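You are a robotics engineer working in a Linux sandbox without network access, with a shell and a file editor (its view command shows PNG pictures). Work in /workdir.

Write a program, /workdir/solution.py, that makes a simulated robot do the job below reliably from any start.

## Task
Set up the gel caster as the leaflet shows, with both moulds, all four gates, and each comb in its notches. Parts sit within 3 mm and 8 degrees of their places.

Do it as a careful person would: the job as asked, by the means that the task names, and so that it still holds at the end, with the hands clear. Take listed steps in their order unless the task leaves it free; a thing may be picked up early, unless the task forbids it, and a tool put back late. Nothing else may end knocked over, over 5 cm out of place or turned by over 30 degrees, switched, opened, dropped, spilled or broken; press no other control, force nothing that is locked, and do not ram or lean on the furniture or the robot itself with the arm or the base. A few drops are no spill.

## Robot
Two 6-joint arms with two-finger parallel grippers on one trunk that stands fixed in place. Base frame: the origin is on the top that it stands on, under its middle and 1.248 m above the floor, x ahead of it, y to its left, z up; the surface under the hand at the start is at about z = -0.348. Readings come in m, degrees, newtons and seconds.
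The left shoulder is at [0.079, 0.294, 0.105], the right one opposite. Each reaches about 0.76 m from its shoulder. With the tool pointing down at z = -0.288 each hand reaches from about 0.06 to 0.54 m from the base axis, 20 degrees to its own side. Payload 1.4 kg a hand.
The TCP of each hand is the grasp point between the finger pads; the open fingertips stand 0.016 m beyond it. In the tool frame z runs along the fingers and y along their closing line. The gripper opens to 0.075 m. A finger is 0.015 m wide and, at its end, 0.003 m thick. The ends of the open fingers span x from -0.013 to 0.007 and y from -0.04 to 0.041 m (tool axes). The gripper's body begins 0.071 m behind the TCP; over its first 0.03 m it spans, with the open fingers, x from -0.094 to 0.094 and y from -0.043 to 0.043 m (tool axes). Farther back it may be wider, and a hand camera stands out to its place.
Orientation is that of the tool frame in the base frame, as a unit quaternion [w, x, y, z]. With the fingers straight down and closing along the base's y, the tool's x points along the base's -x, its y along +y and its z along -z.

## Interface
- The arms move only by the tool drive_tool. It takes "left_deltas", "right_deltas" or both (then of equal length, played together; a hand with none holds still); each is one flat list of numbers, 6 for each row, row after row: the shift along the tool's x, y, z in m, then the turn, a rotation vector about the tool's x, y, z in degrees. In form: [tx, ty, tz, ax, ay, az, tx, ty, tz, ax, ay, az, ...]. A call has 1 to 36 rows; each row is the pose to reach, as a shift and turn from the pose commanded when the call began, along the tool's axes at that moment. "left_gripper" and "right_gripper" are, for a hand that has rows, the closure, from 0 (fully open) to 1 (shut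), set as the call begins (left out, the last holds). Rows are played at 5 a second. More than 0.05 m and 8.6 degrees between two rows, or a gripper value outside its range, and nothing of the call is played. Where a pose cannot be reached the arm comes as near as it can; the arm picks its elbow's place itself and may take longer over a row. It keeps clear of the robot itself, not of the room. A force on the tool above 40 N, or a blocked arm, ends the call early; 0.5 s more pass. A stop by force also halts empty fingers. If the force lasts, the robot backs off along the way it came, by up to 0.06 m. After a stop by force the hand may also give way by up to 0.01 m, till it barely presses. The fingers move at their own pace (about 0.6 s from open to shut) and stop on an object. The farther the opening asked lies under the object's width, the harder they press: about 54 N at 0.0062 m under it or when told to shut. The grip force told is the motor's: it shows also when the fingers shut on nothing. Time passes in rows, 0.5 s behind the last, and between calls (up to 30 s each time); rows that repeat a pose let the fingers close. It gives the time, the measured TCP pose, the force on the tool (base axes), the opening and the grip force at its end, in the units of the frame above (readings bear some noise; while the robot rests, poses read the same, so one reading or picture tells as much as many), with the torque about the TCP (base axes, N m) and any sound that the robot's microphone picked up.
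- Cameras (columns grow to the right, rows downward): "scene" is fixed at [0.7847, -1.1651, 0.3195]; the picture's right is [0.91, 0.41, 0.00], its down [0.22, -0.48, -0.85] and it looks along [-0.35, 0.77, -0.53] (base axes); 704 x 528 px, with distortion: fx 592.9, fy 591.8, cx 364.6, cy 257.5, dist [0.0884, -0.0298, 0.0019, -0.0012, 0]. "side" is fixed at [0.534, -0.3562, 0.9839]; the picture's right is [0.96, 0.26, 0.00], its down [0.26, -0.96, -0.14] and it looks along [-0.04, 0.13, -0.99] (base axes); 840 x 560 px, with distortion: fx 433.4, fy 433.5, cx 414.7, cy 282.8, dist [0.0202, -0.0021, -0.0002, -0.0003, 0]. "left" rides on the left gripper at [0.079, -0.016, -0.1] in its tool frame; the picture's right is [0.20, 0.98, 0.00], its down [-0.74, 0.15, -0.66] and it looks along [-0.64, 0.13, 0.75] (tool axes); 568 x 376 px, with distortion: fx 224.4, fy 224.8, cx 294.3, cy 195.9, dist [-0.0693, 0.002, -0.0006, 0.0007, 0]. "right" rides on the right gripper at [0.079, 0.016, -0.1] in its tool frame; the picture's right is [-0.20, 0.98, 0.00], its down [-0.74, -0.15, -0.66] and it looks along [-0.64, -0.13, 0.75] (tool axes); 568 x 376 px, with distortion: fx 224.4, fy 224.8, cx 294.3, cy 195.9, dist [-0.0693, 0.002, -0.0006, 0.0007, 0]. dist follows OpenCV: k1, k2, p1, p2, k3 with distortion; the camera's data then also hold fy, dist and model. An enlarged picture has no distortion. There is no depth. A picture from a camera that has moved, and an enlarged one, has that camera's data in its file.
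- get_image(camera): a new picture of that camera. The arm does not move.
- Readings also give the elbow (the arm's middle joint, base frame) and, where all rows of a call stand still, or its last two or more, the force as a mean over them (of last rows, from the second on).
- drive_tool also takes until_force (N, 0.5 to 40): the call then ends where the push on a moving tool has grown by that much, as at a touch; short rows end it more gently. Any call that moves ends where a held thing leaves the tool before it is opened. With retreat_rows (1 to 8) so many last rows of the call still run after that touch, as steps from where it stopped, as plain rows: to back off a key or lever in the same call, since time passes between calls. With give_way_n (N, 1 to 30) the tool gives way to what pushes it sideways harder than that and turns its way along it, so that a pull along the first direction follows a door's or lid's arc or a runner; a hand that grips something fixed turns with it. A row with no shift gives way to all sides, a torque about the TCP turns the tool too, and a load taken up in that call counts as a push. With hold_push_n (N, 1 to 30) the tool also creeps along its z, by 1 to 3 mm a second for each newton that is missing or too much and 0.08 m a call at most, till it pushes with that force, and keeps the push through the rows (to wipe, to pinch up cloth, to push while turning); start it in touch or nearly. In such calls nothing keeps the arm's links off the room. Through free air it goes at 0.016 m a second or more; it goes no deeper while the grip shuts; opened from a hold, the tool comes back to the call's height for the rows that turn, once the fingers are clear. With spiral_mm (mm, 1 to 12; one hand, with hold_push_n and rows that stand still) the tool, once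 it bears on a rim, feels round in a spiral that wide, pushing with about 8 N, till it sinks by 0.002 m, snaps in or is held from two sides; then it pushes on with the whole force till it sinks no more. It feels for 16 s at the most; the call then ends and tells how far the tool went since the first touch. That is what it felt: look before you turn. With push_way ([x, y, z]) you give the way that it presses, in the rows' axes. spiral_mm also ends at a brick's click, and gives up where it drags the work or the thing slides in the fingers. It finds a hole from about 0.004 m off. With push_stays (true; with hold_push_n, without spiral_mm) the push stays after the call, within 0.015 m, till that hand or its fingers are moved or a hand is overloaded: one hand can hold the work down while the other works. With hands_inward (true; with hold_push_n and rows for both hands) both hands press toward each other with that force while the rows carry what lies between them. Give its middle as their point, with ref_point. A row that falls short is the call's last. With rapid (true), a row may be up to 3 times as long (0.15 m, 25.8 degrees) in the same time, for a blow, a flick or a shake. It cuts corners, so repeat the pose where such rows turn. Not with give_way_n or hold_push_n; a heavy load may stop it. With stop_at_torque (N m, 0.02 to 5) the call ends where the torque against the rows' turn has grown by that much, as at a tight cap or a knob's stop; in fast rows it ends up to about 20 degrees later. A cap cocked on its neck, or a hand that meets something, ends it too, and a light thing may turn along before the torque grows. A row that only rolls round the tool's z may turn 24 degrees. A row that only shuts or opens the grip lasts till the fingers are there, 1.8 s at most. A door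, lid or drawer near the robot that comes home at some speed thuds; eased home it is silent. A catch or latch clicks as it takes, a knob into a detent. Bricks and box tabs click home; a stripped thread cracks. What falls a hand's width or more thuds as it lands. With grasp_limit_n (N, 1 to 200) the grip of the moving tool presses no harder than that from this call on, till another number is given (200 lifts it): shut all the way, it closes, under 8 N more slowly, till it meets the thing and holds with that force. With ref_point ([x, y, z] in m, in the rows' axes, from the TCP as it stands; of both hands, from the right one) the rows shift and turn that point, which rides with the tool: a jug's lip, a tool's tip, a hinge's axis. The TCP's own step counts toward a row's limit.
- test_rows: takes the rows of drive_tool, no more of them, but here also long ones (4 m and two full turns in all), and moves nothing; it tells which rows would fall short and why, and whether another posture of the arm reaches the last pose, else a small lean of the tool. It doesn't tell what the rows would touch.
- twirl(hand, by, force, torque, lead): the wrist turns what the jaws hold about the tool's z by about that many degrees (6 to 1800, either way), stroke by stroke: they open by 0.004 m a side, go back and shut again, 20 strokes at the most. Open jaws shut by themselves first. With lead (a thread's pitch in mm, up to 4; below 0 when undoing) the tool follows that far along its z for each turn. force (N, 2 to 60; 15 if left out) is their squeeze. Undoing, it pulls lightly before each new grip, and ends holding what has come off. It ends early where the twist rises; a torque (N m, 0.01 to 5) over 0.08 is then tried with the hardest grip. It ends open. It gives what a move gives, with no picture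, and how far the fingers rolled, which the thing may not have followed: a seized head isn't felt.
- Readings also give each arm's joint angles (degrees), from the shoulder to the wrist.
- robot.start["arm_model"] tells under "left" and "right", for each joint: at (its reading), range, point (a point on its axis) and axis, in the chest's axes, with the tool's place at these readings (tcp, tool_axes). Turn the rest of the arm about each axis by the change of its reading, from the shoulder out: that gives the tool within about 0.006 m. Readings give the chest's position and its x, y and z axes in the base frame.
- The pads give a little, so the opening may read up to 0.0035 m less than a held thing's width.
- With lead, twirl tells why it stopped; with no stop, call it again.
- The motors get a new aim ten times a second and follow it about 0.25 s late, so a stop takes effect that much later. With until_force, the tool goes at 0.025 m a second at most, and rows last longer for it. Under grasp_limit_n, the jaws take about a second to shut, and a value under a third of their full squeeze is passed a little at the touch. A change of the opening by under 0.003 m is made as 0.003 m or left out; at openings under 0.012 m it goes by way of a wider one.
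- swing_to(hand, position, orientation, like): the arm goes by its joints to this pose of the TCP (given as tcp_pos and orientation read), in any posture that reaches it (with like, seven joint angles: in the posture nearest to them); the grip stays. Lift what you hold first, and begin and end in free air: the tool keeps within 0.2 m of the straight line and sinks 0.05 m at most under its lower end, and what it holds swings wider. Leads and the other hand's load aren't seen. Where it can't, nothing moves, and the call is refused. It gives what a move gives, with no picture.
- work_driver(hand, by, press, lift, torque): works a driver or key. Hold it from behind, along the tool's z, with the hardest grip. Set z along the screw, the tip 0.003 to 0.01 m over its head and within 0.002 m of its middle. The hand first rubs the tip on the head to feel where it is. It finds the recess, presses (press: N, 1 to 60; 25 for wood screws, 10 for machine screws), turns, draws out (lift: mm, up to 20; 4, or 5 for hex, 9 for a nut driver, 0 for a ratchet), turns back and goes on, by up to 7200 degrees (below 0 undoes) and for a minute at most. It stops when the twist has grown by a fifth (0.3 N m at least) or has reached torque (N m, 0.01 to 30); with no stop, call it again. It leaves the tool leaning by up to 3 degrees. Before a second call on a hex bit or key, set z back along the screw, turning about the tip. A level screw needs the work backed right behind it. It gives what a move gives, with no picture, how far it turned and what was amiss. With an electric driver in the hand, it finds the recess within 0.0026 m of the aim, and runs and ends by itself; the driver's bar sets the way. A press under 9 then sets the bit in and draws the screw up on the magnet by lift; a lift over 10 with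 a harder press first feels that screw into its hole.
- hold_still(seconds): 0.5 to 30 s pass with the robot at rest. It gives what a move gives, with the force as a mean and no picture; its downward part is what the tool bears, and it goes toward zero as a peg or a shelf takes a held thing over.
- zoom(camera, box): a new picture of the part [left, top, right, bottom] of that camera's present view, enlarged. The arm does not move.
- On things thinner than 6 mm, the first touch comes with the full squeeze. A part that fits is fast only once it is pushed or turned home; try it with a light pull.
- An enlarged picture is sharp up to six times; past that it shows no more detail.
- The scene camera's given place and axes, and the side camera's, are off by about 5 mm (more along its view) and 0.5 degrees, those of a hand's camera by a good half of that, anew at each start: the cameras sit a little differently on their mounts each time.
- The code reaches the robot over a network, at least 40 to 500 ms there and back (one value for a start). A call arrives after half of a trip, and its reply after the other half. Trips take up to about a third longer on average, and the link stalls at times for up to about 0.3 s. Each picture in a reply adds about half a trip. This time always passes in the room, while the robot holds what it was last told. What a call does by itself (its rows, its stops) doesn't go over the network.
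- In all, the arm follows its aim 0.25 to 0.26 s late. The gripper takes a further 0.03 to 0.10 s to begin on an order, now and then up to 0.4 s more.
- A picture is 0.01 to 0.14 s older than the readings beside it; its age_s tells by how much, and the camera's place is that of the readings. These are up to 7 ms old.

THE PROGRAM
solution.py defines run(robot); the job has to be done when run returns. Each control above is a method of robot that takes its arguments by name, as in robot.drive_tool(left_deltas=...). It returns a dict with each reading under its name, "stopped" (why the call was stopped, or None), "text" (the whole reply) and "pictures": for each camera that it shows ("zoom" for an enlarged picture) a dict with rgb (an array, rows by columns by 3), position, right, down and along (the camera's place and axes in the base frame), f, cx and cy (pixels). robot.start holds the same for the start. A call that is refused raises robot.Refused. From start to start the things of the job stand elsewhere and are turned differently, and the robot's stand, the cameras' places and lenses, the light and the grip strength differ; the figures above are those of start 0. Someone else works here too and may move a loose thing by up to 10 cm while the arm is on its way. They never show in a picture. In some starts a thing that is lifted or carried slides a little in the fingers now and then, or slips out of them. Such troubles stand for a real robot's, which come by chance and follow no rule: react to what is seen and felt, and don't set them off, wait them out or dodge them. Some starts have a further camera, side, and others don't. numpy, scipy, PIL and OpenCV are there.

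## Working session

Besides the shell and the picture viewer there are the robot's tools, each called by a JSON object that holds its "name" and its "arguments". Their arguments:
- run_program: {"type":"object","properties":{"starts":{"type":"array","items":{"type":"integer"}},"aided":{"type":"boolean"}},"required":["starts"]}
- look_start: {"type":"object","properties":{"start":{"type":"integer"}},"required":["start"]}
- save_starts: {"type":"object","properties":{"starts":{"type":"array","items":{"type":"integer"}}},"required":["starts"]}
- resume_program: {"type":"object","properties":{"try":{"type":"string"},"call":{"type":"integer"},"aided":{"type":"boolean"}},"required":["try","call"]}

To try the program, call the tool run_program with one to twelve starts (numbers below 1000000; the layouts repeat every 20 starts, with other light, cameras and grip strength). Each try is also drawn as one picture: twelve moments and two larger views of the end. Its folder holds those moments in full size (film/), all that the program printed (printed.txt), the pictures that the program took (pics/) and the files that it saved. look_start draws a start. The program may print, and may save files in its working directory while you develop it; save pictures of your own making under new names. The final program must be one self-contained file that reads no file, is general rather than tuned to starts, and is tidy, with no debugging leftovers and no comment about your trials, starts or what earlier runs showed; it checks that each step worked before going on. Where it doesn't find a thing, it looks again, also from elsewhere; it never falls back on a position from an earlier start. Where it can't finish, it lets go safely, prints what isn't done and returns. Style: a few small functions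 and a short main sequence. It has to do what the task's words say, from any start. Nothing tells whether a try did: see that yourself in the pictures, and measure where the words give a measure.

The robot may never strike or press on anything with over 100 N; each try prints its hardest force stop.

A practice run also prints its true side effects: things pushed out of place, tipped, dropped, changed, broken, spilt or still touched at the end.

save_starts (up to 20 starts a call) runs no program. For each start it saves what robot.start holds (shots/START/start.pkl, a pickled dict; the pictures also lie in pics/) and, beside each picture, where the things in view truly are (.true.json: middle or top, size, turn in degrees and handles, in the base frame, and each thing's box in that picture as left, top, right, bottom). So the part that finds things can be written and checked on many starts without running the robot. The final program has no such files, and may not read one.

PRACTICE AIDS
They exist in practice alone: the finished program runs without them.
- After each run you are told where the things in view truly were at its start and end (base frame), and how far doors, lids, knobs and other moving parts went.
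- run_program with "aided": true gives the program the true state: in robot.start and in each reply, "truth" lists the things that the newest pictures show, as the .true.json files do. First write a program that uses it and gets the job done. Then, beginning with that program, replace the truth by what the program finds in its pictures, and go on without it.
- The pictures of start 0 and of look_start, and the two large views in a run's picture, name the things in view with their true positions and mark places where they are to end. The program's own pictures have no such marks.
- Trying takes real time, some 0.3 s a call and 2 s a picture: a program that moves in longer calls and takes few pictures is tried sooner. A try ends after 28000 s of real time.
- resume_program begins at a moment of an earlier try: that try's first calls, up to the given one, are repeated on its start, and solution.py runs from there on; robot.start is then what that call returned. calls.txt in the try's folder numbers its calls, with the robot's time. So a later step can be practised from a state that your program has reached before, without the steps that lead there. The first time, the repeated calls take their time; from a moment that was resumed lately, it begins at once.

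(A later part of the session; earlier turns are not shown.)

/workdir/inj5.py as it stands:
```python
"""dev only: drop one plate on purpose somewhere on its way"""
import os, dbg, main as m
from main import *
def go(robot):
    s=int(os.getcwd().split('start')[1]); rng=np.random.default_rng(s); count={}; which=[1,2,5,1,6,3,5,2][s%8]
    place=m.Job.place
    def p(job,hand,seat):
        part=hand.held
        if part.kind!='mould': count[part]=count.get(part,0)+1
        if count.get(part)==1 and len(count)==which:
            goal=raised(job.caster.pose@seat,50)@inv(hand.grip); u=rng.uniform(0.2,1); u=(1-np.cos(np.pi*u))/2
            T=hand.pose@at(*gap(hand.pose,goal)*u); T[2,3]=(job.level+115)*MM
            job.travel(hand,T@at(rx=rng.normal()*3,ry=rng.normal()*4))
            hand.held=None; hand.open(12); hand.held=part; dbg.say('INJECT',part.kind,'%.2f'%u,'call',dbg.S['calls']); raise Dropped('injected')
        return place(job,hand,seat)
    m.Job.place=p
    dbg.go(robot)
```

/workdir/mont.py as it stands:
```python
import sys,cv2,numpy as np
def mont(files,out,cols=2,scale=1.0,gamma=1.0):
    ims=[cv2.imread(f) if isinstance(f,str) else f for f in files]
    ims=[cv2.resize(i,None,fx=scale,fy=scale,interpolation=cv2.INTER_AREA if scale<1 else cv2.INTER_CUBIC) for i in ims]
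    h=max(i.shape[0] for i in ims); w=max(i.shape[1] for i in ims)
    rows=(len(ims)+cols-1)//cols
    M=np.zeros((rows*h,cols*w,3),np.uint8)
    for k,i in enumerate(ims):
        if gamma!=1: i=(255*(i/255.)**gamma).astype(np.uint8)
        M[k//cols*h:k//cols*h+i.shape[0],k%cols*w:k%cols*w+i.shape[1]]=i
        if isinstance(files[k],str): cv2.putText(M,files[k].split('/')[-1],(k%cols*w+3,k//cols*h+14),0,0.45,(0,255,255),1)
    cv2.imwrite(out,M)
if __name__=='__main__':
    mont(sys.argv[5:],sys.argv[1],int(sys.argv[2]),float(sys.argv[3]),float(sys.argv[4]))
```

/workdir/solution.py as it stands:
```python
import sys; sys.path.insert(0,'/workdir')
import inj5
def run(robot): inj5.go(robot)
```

{"name": "run_program", "arguments": {"starts": [640,641,642,643,645,647]}}

```text
start 640: the program ran to its end; ended at 193 s after 117 calls; force stops 0; side effects: none; picture: runs/034_start640/film.png
truly, at the start (base frame, m): gel mould middle [0.353, -0.155, -0.329], turned 90.0 degrees; casting gate middle [0.409, -0.28, -0.316], turned 90.0 degrees; coarse comb middle [0.409, 0.36, -0.315], turned 90.0 degrees; casting gate middle [0.365, -0.28, -0.316], turned 90.0 degrees; fine comb middle [0.365, 0.36, -0.315], turned 90.0 degrees; gel mould middle [0.353, 0.235, -0.329], turned 90.0 degrees; casting gate middle [0.321, -0.28, -0.316], turned 90.0 degrees; fine comb middle [0.277, 0.36, -0.315], turned 90.0 degrees; casting gate middle [0.277, -0.28, -0.316], turned 90.0 degrees; coarse comb middle [0.321, 0.36, -0.315], turned 90.0 degrees; foil cap middle [0.035, -0.225, -0.182], turned -85.0 degrees
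truly, at the end (base frame, m): gel mould middle [0.353, -0.016, -0.315], turned 90.0 degrees; casting gate middle [0.409, -0.28, -0.316], turned 90.0 degrees; coarse comb middle [0.409, 0.36, -0.315], turned 90.0 degrees; casting gate middle [0.365, -0.28, -0.316], turned 90.0 degrees; fine comb middle [0.365, 0.36, -0.315], turned 90.0 degrees; gel mould middle [0.353, 0.097, -0.315], turned 90.0 degrees; casting gate middle [0.321, -0.28, -0.316], turned 90.0 degrees; fine comb middle [0.277, 0.36, -0.315], turned 90.0 degrees; casting gate middle [0.372, -0.021, -0.292], turned -29.0 degrees; coarse comb middle [0.321, 0.36, -0.315], turned 90.0 degrees; foil cap middle [0.035, -0.225, -0.182], turned -85.0 degrees; remote control middle [-0.02, -0.515, 0.01], turned -98.0 degrees; gate holder middle [0.343, -0.28, -0.334], turned 90.0 degrees; comb holder middle [0.343, 0.36, -0.328], turned 90.0 degrees
truly, parts that move: film box flap turns from 0 (shut) to 120 (open) degrees: 16 at the start, 16 to 16 on the way, 16 at the end; rear unit fourth drawer slides from 0 (shut) to 300 (open) mm: 0 at the start, 0 to 0 on the way, 0 at the end
INJECT gate 0.74 call 111
Stopped: a gate has fallen over.
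Not in place: gate, gate, gate, gate, coarse comb, fine comb, fine comb, coarse comb
notes ['uncalibrated right']
looks 30 min score 0.64 median 0.71 real 295 cpu 73

start 641: the program ran to its end; ended at 248 s after 142 calls; force stops 0; side effects: none; picture: runs/034_start641/film.png
truly, at the start (base frame, m): gel mould middle [0.353, -0.155, -0.329], turned 90.0 degrees; casting gate middle [0.409, -0.28, -0.316], turned 90.0 degrees; coarse comb middle [0.409, 0.36, -0.315], turned 90.0 degrees; casting gate middle [0.365, -0.28, -0.316], turned 90.0 degrees; fine comb middle [0.365, 0.36, -0.315], turned 90.0 degrees; gel mould middle [0.353, 0.235, -0.329], turned 90.0 degrees; casting gate middle [0.321, -0.28, -0.316], turned 90.0 degrees; fine comb middle [0.277, 0.36, -0.315], turned 90.0 degrees; casting gate middle [0.277, -0.28, -0.316], turned 90.0 degrees; coarse comb middle [0.321, 0.36, -0.315], turned 90.0 degrees; foil cap middle [0.035, -0.225, -0.182], turned -85.0 degrees
truly, at the end (base frame, m): gel mould middle [0.354, -0.016, -0.315], turned 90.0 degrees; casting gate middle [0.409, -0.28, -0.316], turned 90.0 degrees; coarse comb middle [0.409, 0.36, -0.315], turned 90.0 degrees; casting gate middle [0.365, -0.28, -0.316], turned 90.0 degrees; fine comb middle [0.365, 0.36, -0.315], turned 90.0 degrees; gel mould middle [0.353, 0.096, -0.315], turned 90.0 degrees; casting gate middle [0.32, -0.242, -0.318], turned 89.0 degrees; fine comb middle [0.277, 0.36, -0.315], turned 90.0 degrees; casting gate middle [0.407, 0.096, -0.31], turned 90.0 degrees; coarse comb middle [0.321, 0.36, -0.315], turned 90.0 degrees; foil cap middle [0.035, -0.225, -0.182], turned -85.0 degrees; remote control middle [-0.02,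 -0.515, 0.01], turned -98.0 degrees; comb holder middle [0.343, 0.36, -0.328], turned 90.0 degrees; gate holder middle [0.343, -0.28, -0.334], turned 90.0 degrees
truly, parts that move: film box flap turns from 0 (shut) to 120 (open) degrees: 16 at the start, 16 to 16 on the way, 16 at the end; rear unit fourth drawer slides from 0 (shut) to 300 (open) mm: 0 at the start, 0 to 0 on the way, 0 at the end
INJECT gate 0.15 call 136
Stopped: a gate has fallen over.
Not in place: gate, gate, gate, coarse comb, fine comb, fine comb, coarse comb
notes []
looks 39 min score 0.68 median 0.75 real 344 cpu 70

start 642: the program ran to its end; ended at 428 s after 269 calls; force stops 0; side effects: none; picture: runs/034_start642/film.png
truly, at the start (base frame, m): gel mould middle [0.353, -0.105, -0.329], turned 90.0 degrees; casting gate middle [0.409, -0.23, -0.316], turned 90.0 degrees; coarse comb middle [0.409, 0.41, -0.315], turned 90.0 degrees; casting gate middle [0.365, -0.23, -0.316], turned 90.0 degrees; fine comb middle [0.365, 0.41, -0.315], turned 90.0 degrees; gel mould middle [0.353, 0.285, -0.329], turned 90.0 degrees; casting gate middle [0.321, -0.23, -0.316], turned 90.0 degrees; fine comb middle [0.277, 0.41, -0.315], turned 90.0 degrees; casting gate middle [0.277, -0.23, -0.316], turned 90.0 degrees; coarse comb middle [0.321, 0.41, -0.315], turned 90.0 degrees; foil cap middle [0.035, -0.175, -0.182], turned -85.0 degrees
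truly, at the end (base frame, m): gel mould middle [0.353, 0.034, -0.315], turned 90.0 degrees; casting gate middle [0.407, 0.147, -0.31], turned 90.0 degrees; coarse comb middle [0.381, 0.262, -0.341], turned -94.0 degrees; casting gate middle [0.407, 0.034, -0.31], turned 90.0 degrees; fine comb middle [0.365, 0.41, -0.315], turned 90.0 degrees; gel mould middle [0.353, 0.146, -0.315], turned 90.0 degrees; casting gate middle [0.3, 0.034, -0.31], turned 90.0 degrees; fine comb middle [0.277, 0.41, -0.315], turned 90.0 degrees; casting gate middle [0.3, 0.146, -0.31], turned 90.0 degrees; coarse comb middle [0.321, 0.41, -0.315], turned 90.0 degrees; foil cap middle [0.035, -0.175, -0.182], turned -85.0 degrees; remote control middle [-0.02, -0.465, 0.01], turned -98.0 degrees; comb holder middle [0.344, 0.41, -0.328], turned 90.0 degrees; gate holder middle [0.343, -0.231, -0.334], turned 90.0 degrees
truly, parts that move: film box flap turns from 0 (shut) to 120 (open) degrees: 16 at the start, 16 to 16 on the way, 16 at the end; rear unit fourth drawer slides from 0 (shut) to 300 (open) mm: 0 at the start, 0 to 0 on the way, 0 at the end
INJECT coarse comb 0.72 call 263
Stopped: a coarse comb has fallen over.
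Not in place: coarse comb, fine comb, fine comb, coarse comb
notes []
looks 84 min score 0.66 median 0.76 real 567 cpu 113

start 643: the program ran to its end; ended at 235 s after 119 calls; force stops 0; side effects: none; picture: runs/034_start643/film.png
truly, at the start (base frame, m): gel mould middle [0.353, -0.155, -0.329], turned 90.0 degrees; casting gate middle [0.409, -0.28, -0.316], turned 90.0 degrees; coarse comb middle [0.409, 0.36, -0.315], turned 90.0 degrees; casting gate middle [0.365, -0.28, -0.316], turned 90.0 degrees; fine comb middle [0.365, 0.36, -0.315], turned 90.0 degrees; gel mould middle [0.353, 0.235, -0.329], turned 90.0 degrees; casting gate middle [0.321, -0.28, -0.316], turned 90.0 degrees; fine comb middle [0.277, 0.36, -0.315], turned 90.0 degrees; casting gate middle [0.277, -0.28, -0.316], turned 90.0 degrees; coarse comb middle [0.321, 0.36, -0.315], turned 90.0 degrees; foil cap middle [0.035, -0.225, -0.182], turned -85.0 degrees
truly, at the end (base frame, m): gel mould middle [0.354, -0.016, -0.315], turned 90.0 degrees; casting gate middle [0.41, -0.28, -0.316], turned 90.0 degrees; coarse comb middle [0.409, 0.36, -0.315], turned 90.0 degrees; casting gate middle [0.366, -0.28, -0.316], turned 90.0 degrees; fine comb middle [0.365, 0.36, -0.315], turned 90.0 degrees; gel mould middle [0.353, 0.096, -0.315], turned 90.0 degrees; casting gate middle [0.322, -0.28, -0.316], turned 90.0 degrees; fine comb middle [0.277, 0.36, -0.315], turned 90.0 degrees; casting gate middle [0.256, -0.237, -0.332], turned 61.0 degrees; coarse comb middle [0.321, 0.36, -0.315], turned 90.0 degrees; foil cap middle [0.035, -0.225, -0.182], turned -85.0 degrees; remote control middle [-0.02, -0.515, 0.01], turned -98.0 degrees; gate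 holder middle [0.344, -0.28, -0.334], turned 90.0 degrees; comb holder middle [0.343, 0.36, -0.328], turned 90.0 degrees
truly, parts that move: film box flap turns from 0 (shut) to 120 (open) degrees: 16 at the start, 16 to 16 on the way, 16 at the end; rear unit fourth drawer slides from 0 (shut) to 300 (open) mm: 0 at the start, 0 to 0 on the way, 0 at the end
INJECT gate 0.11 call 112
Stopped: a gate has fallen over.
Not in place: gate, gate, gate, gate, coarse comb, fine comb, fine comb, coarse comb
notes []
looks 31 min score 0.66 median 0.74 real 324 cpu 67

start 645: the program ran to its end; ended at 295 s after 190 calls; force stops 0; side effects: none; picture: runs/034_start645/film.png
truly, at the start (base frame, m): gel mould middle [0.353, -0.155, -0.329], turned 90.0 degrees; casting gate middle [0.409, -0.28, -0.316], turned 90.0 degrees; coarse comb middle [0.409, 0.36, -0.315], turned 90.0 degrees; casting gate middle [0.365, -0.28, -0.316], turned 90.0 degrees; fine comb middle [0.365, 0.36, -0.315], turned 90.0 degrees; gel mould middle [0.353, 0.235, -0.329], turned 90.0 degrees; casting gate middle [0.321, -0.28, -0.316], turned 90.0 degrees; fine comb middle [0.277, 0.36, -0.315], turned 90.0 degrees; casting gate middle [0.277, -0.28, -0.316], turned 90.0 degrees; coarse comb middle [0.321, 0.36, -0.315], turned 90.0 degrees; foil cap middle [0.035, -0.225, -0.182], turned -85.0 degrees
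truly, at the end (base frame, m): gel mould middle [0.353, -0.016, -0.315], turned 90.0 degrees; casting gate middle [0.411, -0.171, -0.327], turned -89.0 degrees; coarse comb middle [0.409, 0.36, -0.315], turned 90.0 degrees; casting gate middle [0.365, -0.28, -0.316], turned 90.0 degrees; fine comb middle [0.365, 0.36, -0.315], turned 90.0 degrees; gel mould middle [0.353, 0.096, -0.315], turned 90.0 degrees; casting gate middle [0.3, 0.097, -0.31], turned 90.0 degrees; fine comb middle [0.277, 0.36, -0.315], turned 90.0 degrees; casting gate middle [0.407, 0.096, -0.31], turned 90.0 degrees; coarse comb middle [0.321, 0.36, -0.315], turned 90.0 degrees; foil cap middle [0.035, -0.225, -0.182], turned -85.0 degrees; remote control middle [-0.02, -0.515, 0.01], turned -98.0 degrees; gate holder middle [0.343, -0.28, -0.334], turned 90.0 degrees; comb holder middle [0.343, 0.36, -0.328], turned 90.0 degrees
truly, parts that move: film box flap turns from 0 (shut) to 120 (open) degrees: 16 at the start, 16 to 16 on the way, 16 at the end; rear unit fourth drawer slides from 0 (shut) to 300 (open) mm: 0 at the start, 0 to 0 on the way, 0 at the end
INJECT gate 0.78 call 184
Stopped: a gate has fallen over.
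Not in place: gate, gate, coarse comb, fine comb, fine comb, coarse comb
notes ['#38 stopped in row 5 (right hand): the held thing left the t']
looks 56 min score 0.68 median 0.75 real 412 cpu 83

start 647: the program ran to its end; ended at 171 s after 109 calls; force stops 0; side effects: none; picture: runs/034_start647/film.png
truly, at the start (base frame, m): gel mould middle [0.353, -0.155, -0.329], turned 90.0 degrees; casting gate middle [0.409, -0.28, -0.316], turned 90.0 degrees; coarse comb middle [0.409, 0.36, -0.315], turned 90.0 degrees; casting gate middle [0.365, -0.28, -0.316], turned 90.0 degrees; fine comb middle [0.365, 0.36, -0.315], turned 90.0 degrees; gel mould middle [0.353, 0.235, -0.329], turned 90.0 degrees; casting gate middle [0.321, -0.28, -0.316], turned 90.0 degrees; fine comb middle [0.277, 0.36, -0.315], turned 90.0 degrees; casting gate middle [0.277, -0.28, -0.316], turned 90.0 degrees; coarse comb middle [0.321, 0.36, -0.315], turned 90.0 degrees; foil cap middle [0.035, -0.225, -0.182], turned -85.0 degrees
truly, at the end (base frame, m): gel mould middle [0.353, -0.016, -0.315], turned 90.0 degrees; casting gate middle [0.409, -0.28, -0.316], turned 90.0 degrees; coarse comb middle [0.409, 0.36, -0.315], turned 90.0 degrees; casting gate middle [0.365, -0.28, -0.316], turned 90.0 degrees; fine comb middle [0.365, 0.36, -0.315], turned 90.0 degrees; gel mould middle [0.353, 0.096, -0.315], turned 90.0 degrees; casting gate middle [0.321, -0.28, -0.316], turned 90.0 degrees; fine comb middle [0.277, 0.36, -0.315], turned 90.0 degrees; casting gate middle [0.361, -0.01, -0.307], turned 90.0 degrees; coarse comb middle [0.321, 0.36, -0.315], turned 90.0 degrees; foil cap middle [0.035, -0.225, -0.182], turned -85.0 degrees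; remote control middle [-0.02, -0.515, 0.01], turned -98.0 degrees; comb holder middle [0.343, 0.36, -0.328], turned 90.0 degrees; gate holder middle [0.343, -0.28, -0.334], turned 90.0 degrees
truly, parts that move: film box flap turns from 0 (shut) to 120 (open) degrees: 16 at the start, 16 to 16 on the way, 16 at the end; rear unit fourth drawer slides from 0 (shut) to 300 (open) mm: 0 at the start, 0 to 0 on the way, 0 at the end
Stopped: a gate has fallen over.
Not in place: gate, gate, gate, gate, coarse comb, fine comb, fine comb, coarse comb
notes ['#103 stopped in row 14 (right hand): the held thing left the']
looks 27 min score 0.69 median 0.76 real 260 cpu 59
```

```bash
cd /workdir && cp main.py main_v9.py && cp main_v9.py solution.py && head -c 600 runs/034_start647/calls.txt; echo; sed -n 100,104p runs/034_start647/calls.txt | cut -c1-260; echo; grep -l "left the" runs/*/calls.txt runs/*/log.txt 2>/dev/null | tr '\n' ' '; echo; for f in $(grep -l "left the tool" runs/*/log.txt); do awk -v f=$f '/^PICK/{p=$0} /left the tool/{print substr(f,6,14), substr(p,1,24), substr($0,1,130)}' $f; done; ls -d runs/* | wc -l
```

```text
1 0.1 s zoom
2 0.6 s zoom
3 1.1 s zoom
4 3.8 s zoom
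5 6.5 s zoom
6 9.2 s zoom
7 11.9 s zoom
8 15.9 s zoom
9 16.6 s zoom
10 17.2 s zoom
11 17.9 s zoom
12 18.6 s zoom
13 20.7 s zoom
14 21.3 s zoom
15 22.1 s zoom
16 22.8 s zoom
17 23.4 s zoom
18 25.9 s zoom
19 26.4 s zoom
20 26.9 s zoom
21 27.5 s zoom
22 28.0 s zoom
23 28.9 s zoom
24 29.4 s zoom
25 29.9 s zoom
26 30.4 s zoom
27 30.9 s zoom
28 35.5 s drive_tool
29 36.5 s drive_tool
30 40.3 s drive_tool
31 41.2 s drive_tool
32 41.3 s zoom
33 44.6 s drive_tool
34 44.7 s zoom
35 46.6 s drive_tool
36 46.7 s zoom
37 49.0 s drive_tool
38 50.5 s drive_to
100 152.3 s drive_tool
101 152.4 s zoom
102 154.5 s drive_tool
103 158.6 s drive_tool
104 159.8 s drive_tool

runs/019_start116/log.txt runs/021_start200/log.txt runs/023_start314/log.txt runs/024_start224/log.txt runs/025_start335/log.txt runs/027_start420/log.txt runs/034_start645/log.txt runs/034_start647/log.txt 
019_start116/l PICK left mould [346.7 2    #82 t117 l rows 10 d [-2.7 0.2 -3.9 0.7 7.8 0.4] F [0.3 0.1 -0.1] w 45.6 g 0 stopped in row 10 (left hand): the held thing left
019_start116/l PICK left mould [346.7 2 notes ['#82 stopped in row 10 (left hand): the held thing left the tool; the commanded pose is now the measured one stopped in row
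021_start200/l PICK right mould [354.5     #39 t50 r rows 6 d [-1.8 -2.1 -60.2 -0.0 0.0 0.0] F [-0.2 0.2 -1.5] w 49.6 g 0 stopped in row 6 (right hand): the held thing le
021_start200/l PICK left mould [354.8 2 notes ['#39 stopped in row 6 (right hand): the held thing left the tool; the commanded pose is now the', '#55 heard: thud']
023_start314/l PICK right mould [359.0     #43 t69 r rows 3 d [3.5 -1.8 26.3 0.5 0.1 0.4] F [-1.7 -1.4 2.0] w 42.6 g 0 stopped in row 3 (right hand): the held thing left 
023_start314/l PICK left mould [332.4 1 notes ['#43 stopped in row 3 (right hand): the held thing left the tool; the commanded pose is now the', '#48 find mould', '#112 f
024_start224/l PICK left mould [305.2 1    #38 t47 l rows 5 d [-8.7 1.0 -28.7 -0.0 -0.0 -0.0] F [-0.3 1.4 -1.1] w 48.8 g 0 stopped in row 5 (left hand): the held thing le
024_start224/l PICK right mould [278.5  notes ['#38 stopped in row 5 (left hand): the held thing left the tool; the commanded pose is now the ', '#61 find mould', '#84 fi
025_start335/l PICK left mould [354.8 2    #73 t120 l rows 7 d [-2.8 -132.3 -0.2 0.2 0.2 -1.6] F [-0.7 -0.3 0.8] w 45.8 g 0 stopped in row 7 (left hand): the held thing l
025_start335/l PICK left fine comb [277 notes ['#73 stopped in row 7 (left hand): the held thing left the tool; the commanded pose is now the ', '#78 find mould', '#264 j
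027_start420/l PICK right mould [351.7     #40 t76 r rows 5 d [-0.9 -1.1 -30.0 0.0 0.0 -0.0] F [0.5 0.2 -2.3] w 48.8 g 0 stopped in row 5 (right hand): the held thing lef
027_start420/l PICK left mould [349.1 2 notes ['#40 stopped in row 5 (right hand): the held thing left the tool; the commanded pose is now the']
034_start645/l PICK right mould [348.4     #38 t52 r rows 5 d [-2.8 -0.6 -29.9 -0.0 0.0 -0.0] F [-0.1 -0.3 -1.4] w 39.7 g 0 stopped in row 5 (right hand): the held thing 
034_start647/l PICK right gate [270.5 -    #103 t159 r rows 18 d [-351.6 -111.0 174.8 -2.9 -0.3 -5.1] F [-0.3 -0.2 0.1] w 0.0 g 42 stopped in row 14 (right hand): the hel
164
```

```bash
cd /workdir && ls runs/034_start647/film | tail -3; python mont.py v/d6.png 3 0.5 1 $(for s in 640 641 642 643 645 647; do ls runs/034_start$s/L*[0-9].jpg | tail -1; done)
```

```text
09_128s.png
10_155s.png
11_171s.png
```

View /workdir/v/d6.png

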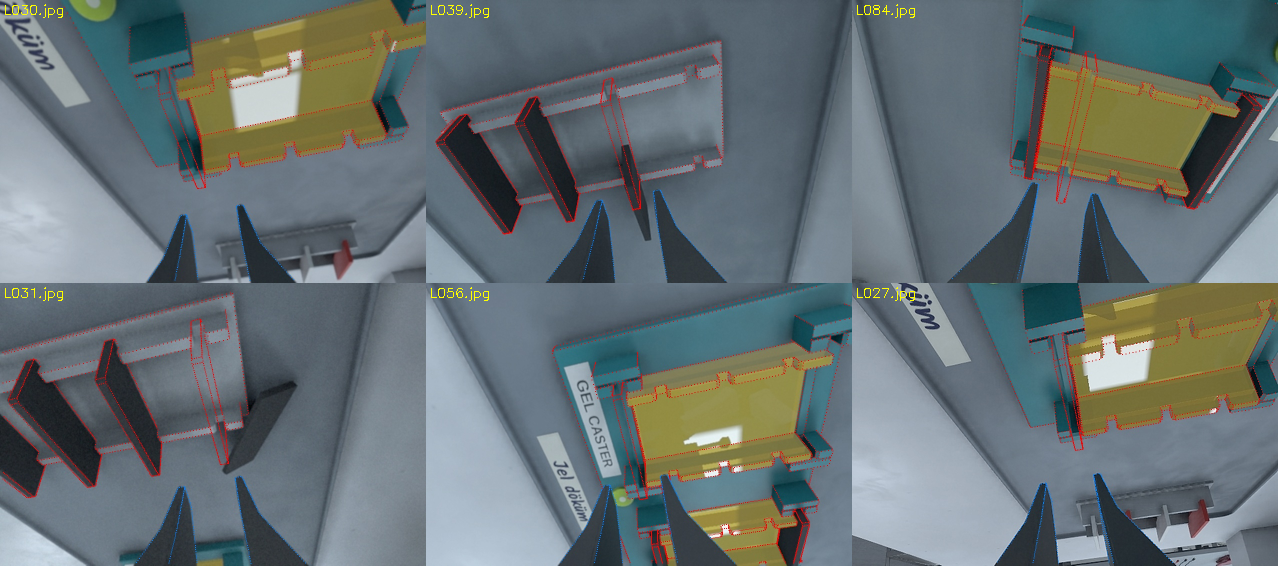

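```bash
cd /workdir && cmp solution.py main_v9.py && diff main_v8.py solution.py; python -m pyflakes solution.py 2>&1 | head -3; grep -n "open(\|import " solution.py | grep -v "hand.open\|def open"
```

```text
241a242,247
>     def colours(self, plate, cover):
>         """The colours seen on the upper part of a gate or comb."""
>         points = apply(plate.pose @ at(z=plate.height), np.array(box(range(-32, 33, 4), (0,), (-8, -5, -2))) * MM)
>         u, v = np.round(self.project(points[self.shows(points, cover)])).astype(int).T
>         return self.rgb[v, u] + 8.0
> 
244,249c250,259
<         points = apply(comb.pose, np.array(box(range(-32, 33, 4), (0,), (20, 23, 26))) * MM)
<         pixels = self.project(points[self.shows(points, cover)])
<         if len(pixels) < 5:
<             return RED
<         red, green, _ = sample(np.float32(self.rgb), pixels[None])[0].T + 8
<         return np.percentile(red / green, 70)
---
>         red, green, _ = self.colours(comb, cover).T
>         return np.percentile(red / green, 70) if len(red) > 4 else RED
> 
>     def has(self, plate, cover):
>         """Whether a plate's place shows its colour: black for a gate, white or red for a comb."""
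>         colours = self.colours(plate, cover)
>         grey = colours.max(1) < 1.8 * colours.min(1)
>         dark = colours.max(1) < 0.75 * (np.median(self.rgb.max(2)) + 8)
>         hits = {"gate": grey & dark, "coarse comb": grey & ~dark, "fine comb": colours[:, 0] > RED * colours[:, 1]}
>         return hits[plate.kind].sum() > max(10, len(colours) / 2)
811c821
<         """Fit one part that stands in a base; tell whether it is there."""
---
>         """Fit one part that stands in a base; tell whether it is there. An empty slot has a plate's edges too."""
817c827,828
<         found = score > (GOOD if "comb" in part.kind else MATCH)
---
>         found = score > (GOOD if "comb" in part.kind else MATCH) and (
>             part.kind == "mould" or view.has(part.moved(motion), cover))
python3.13: No module named pyflakes
2:import itertools
3:from collections import namedtuple
4:from contextlib import suppress
6:import cv2
7:import numpy as np
8:from numpy.linalg import inv, norm
9:from scipy.ndimage import maximum_filter
10:from scipy.optimize import linear_sum_assignment
11:from scipy.spatial import ConvexHull
12:from scipy.spatial.transform import Rotation
```

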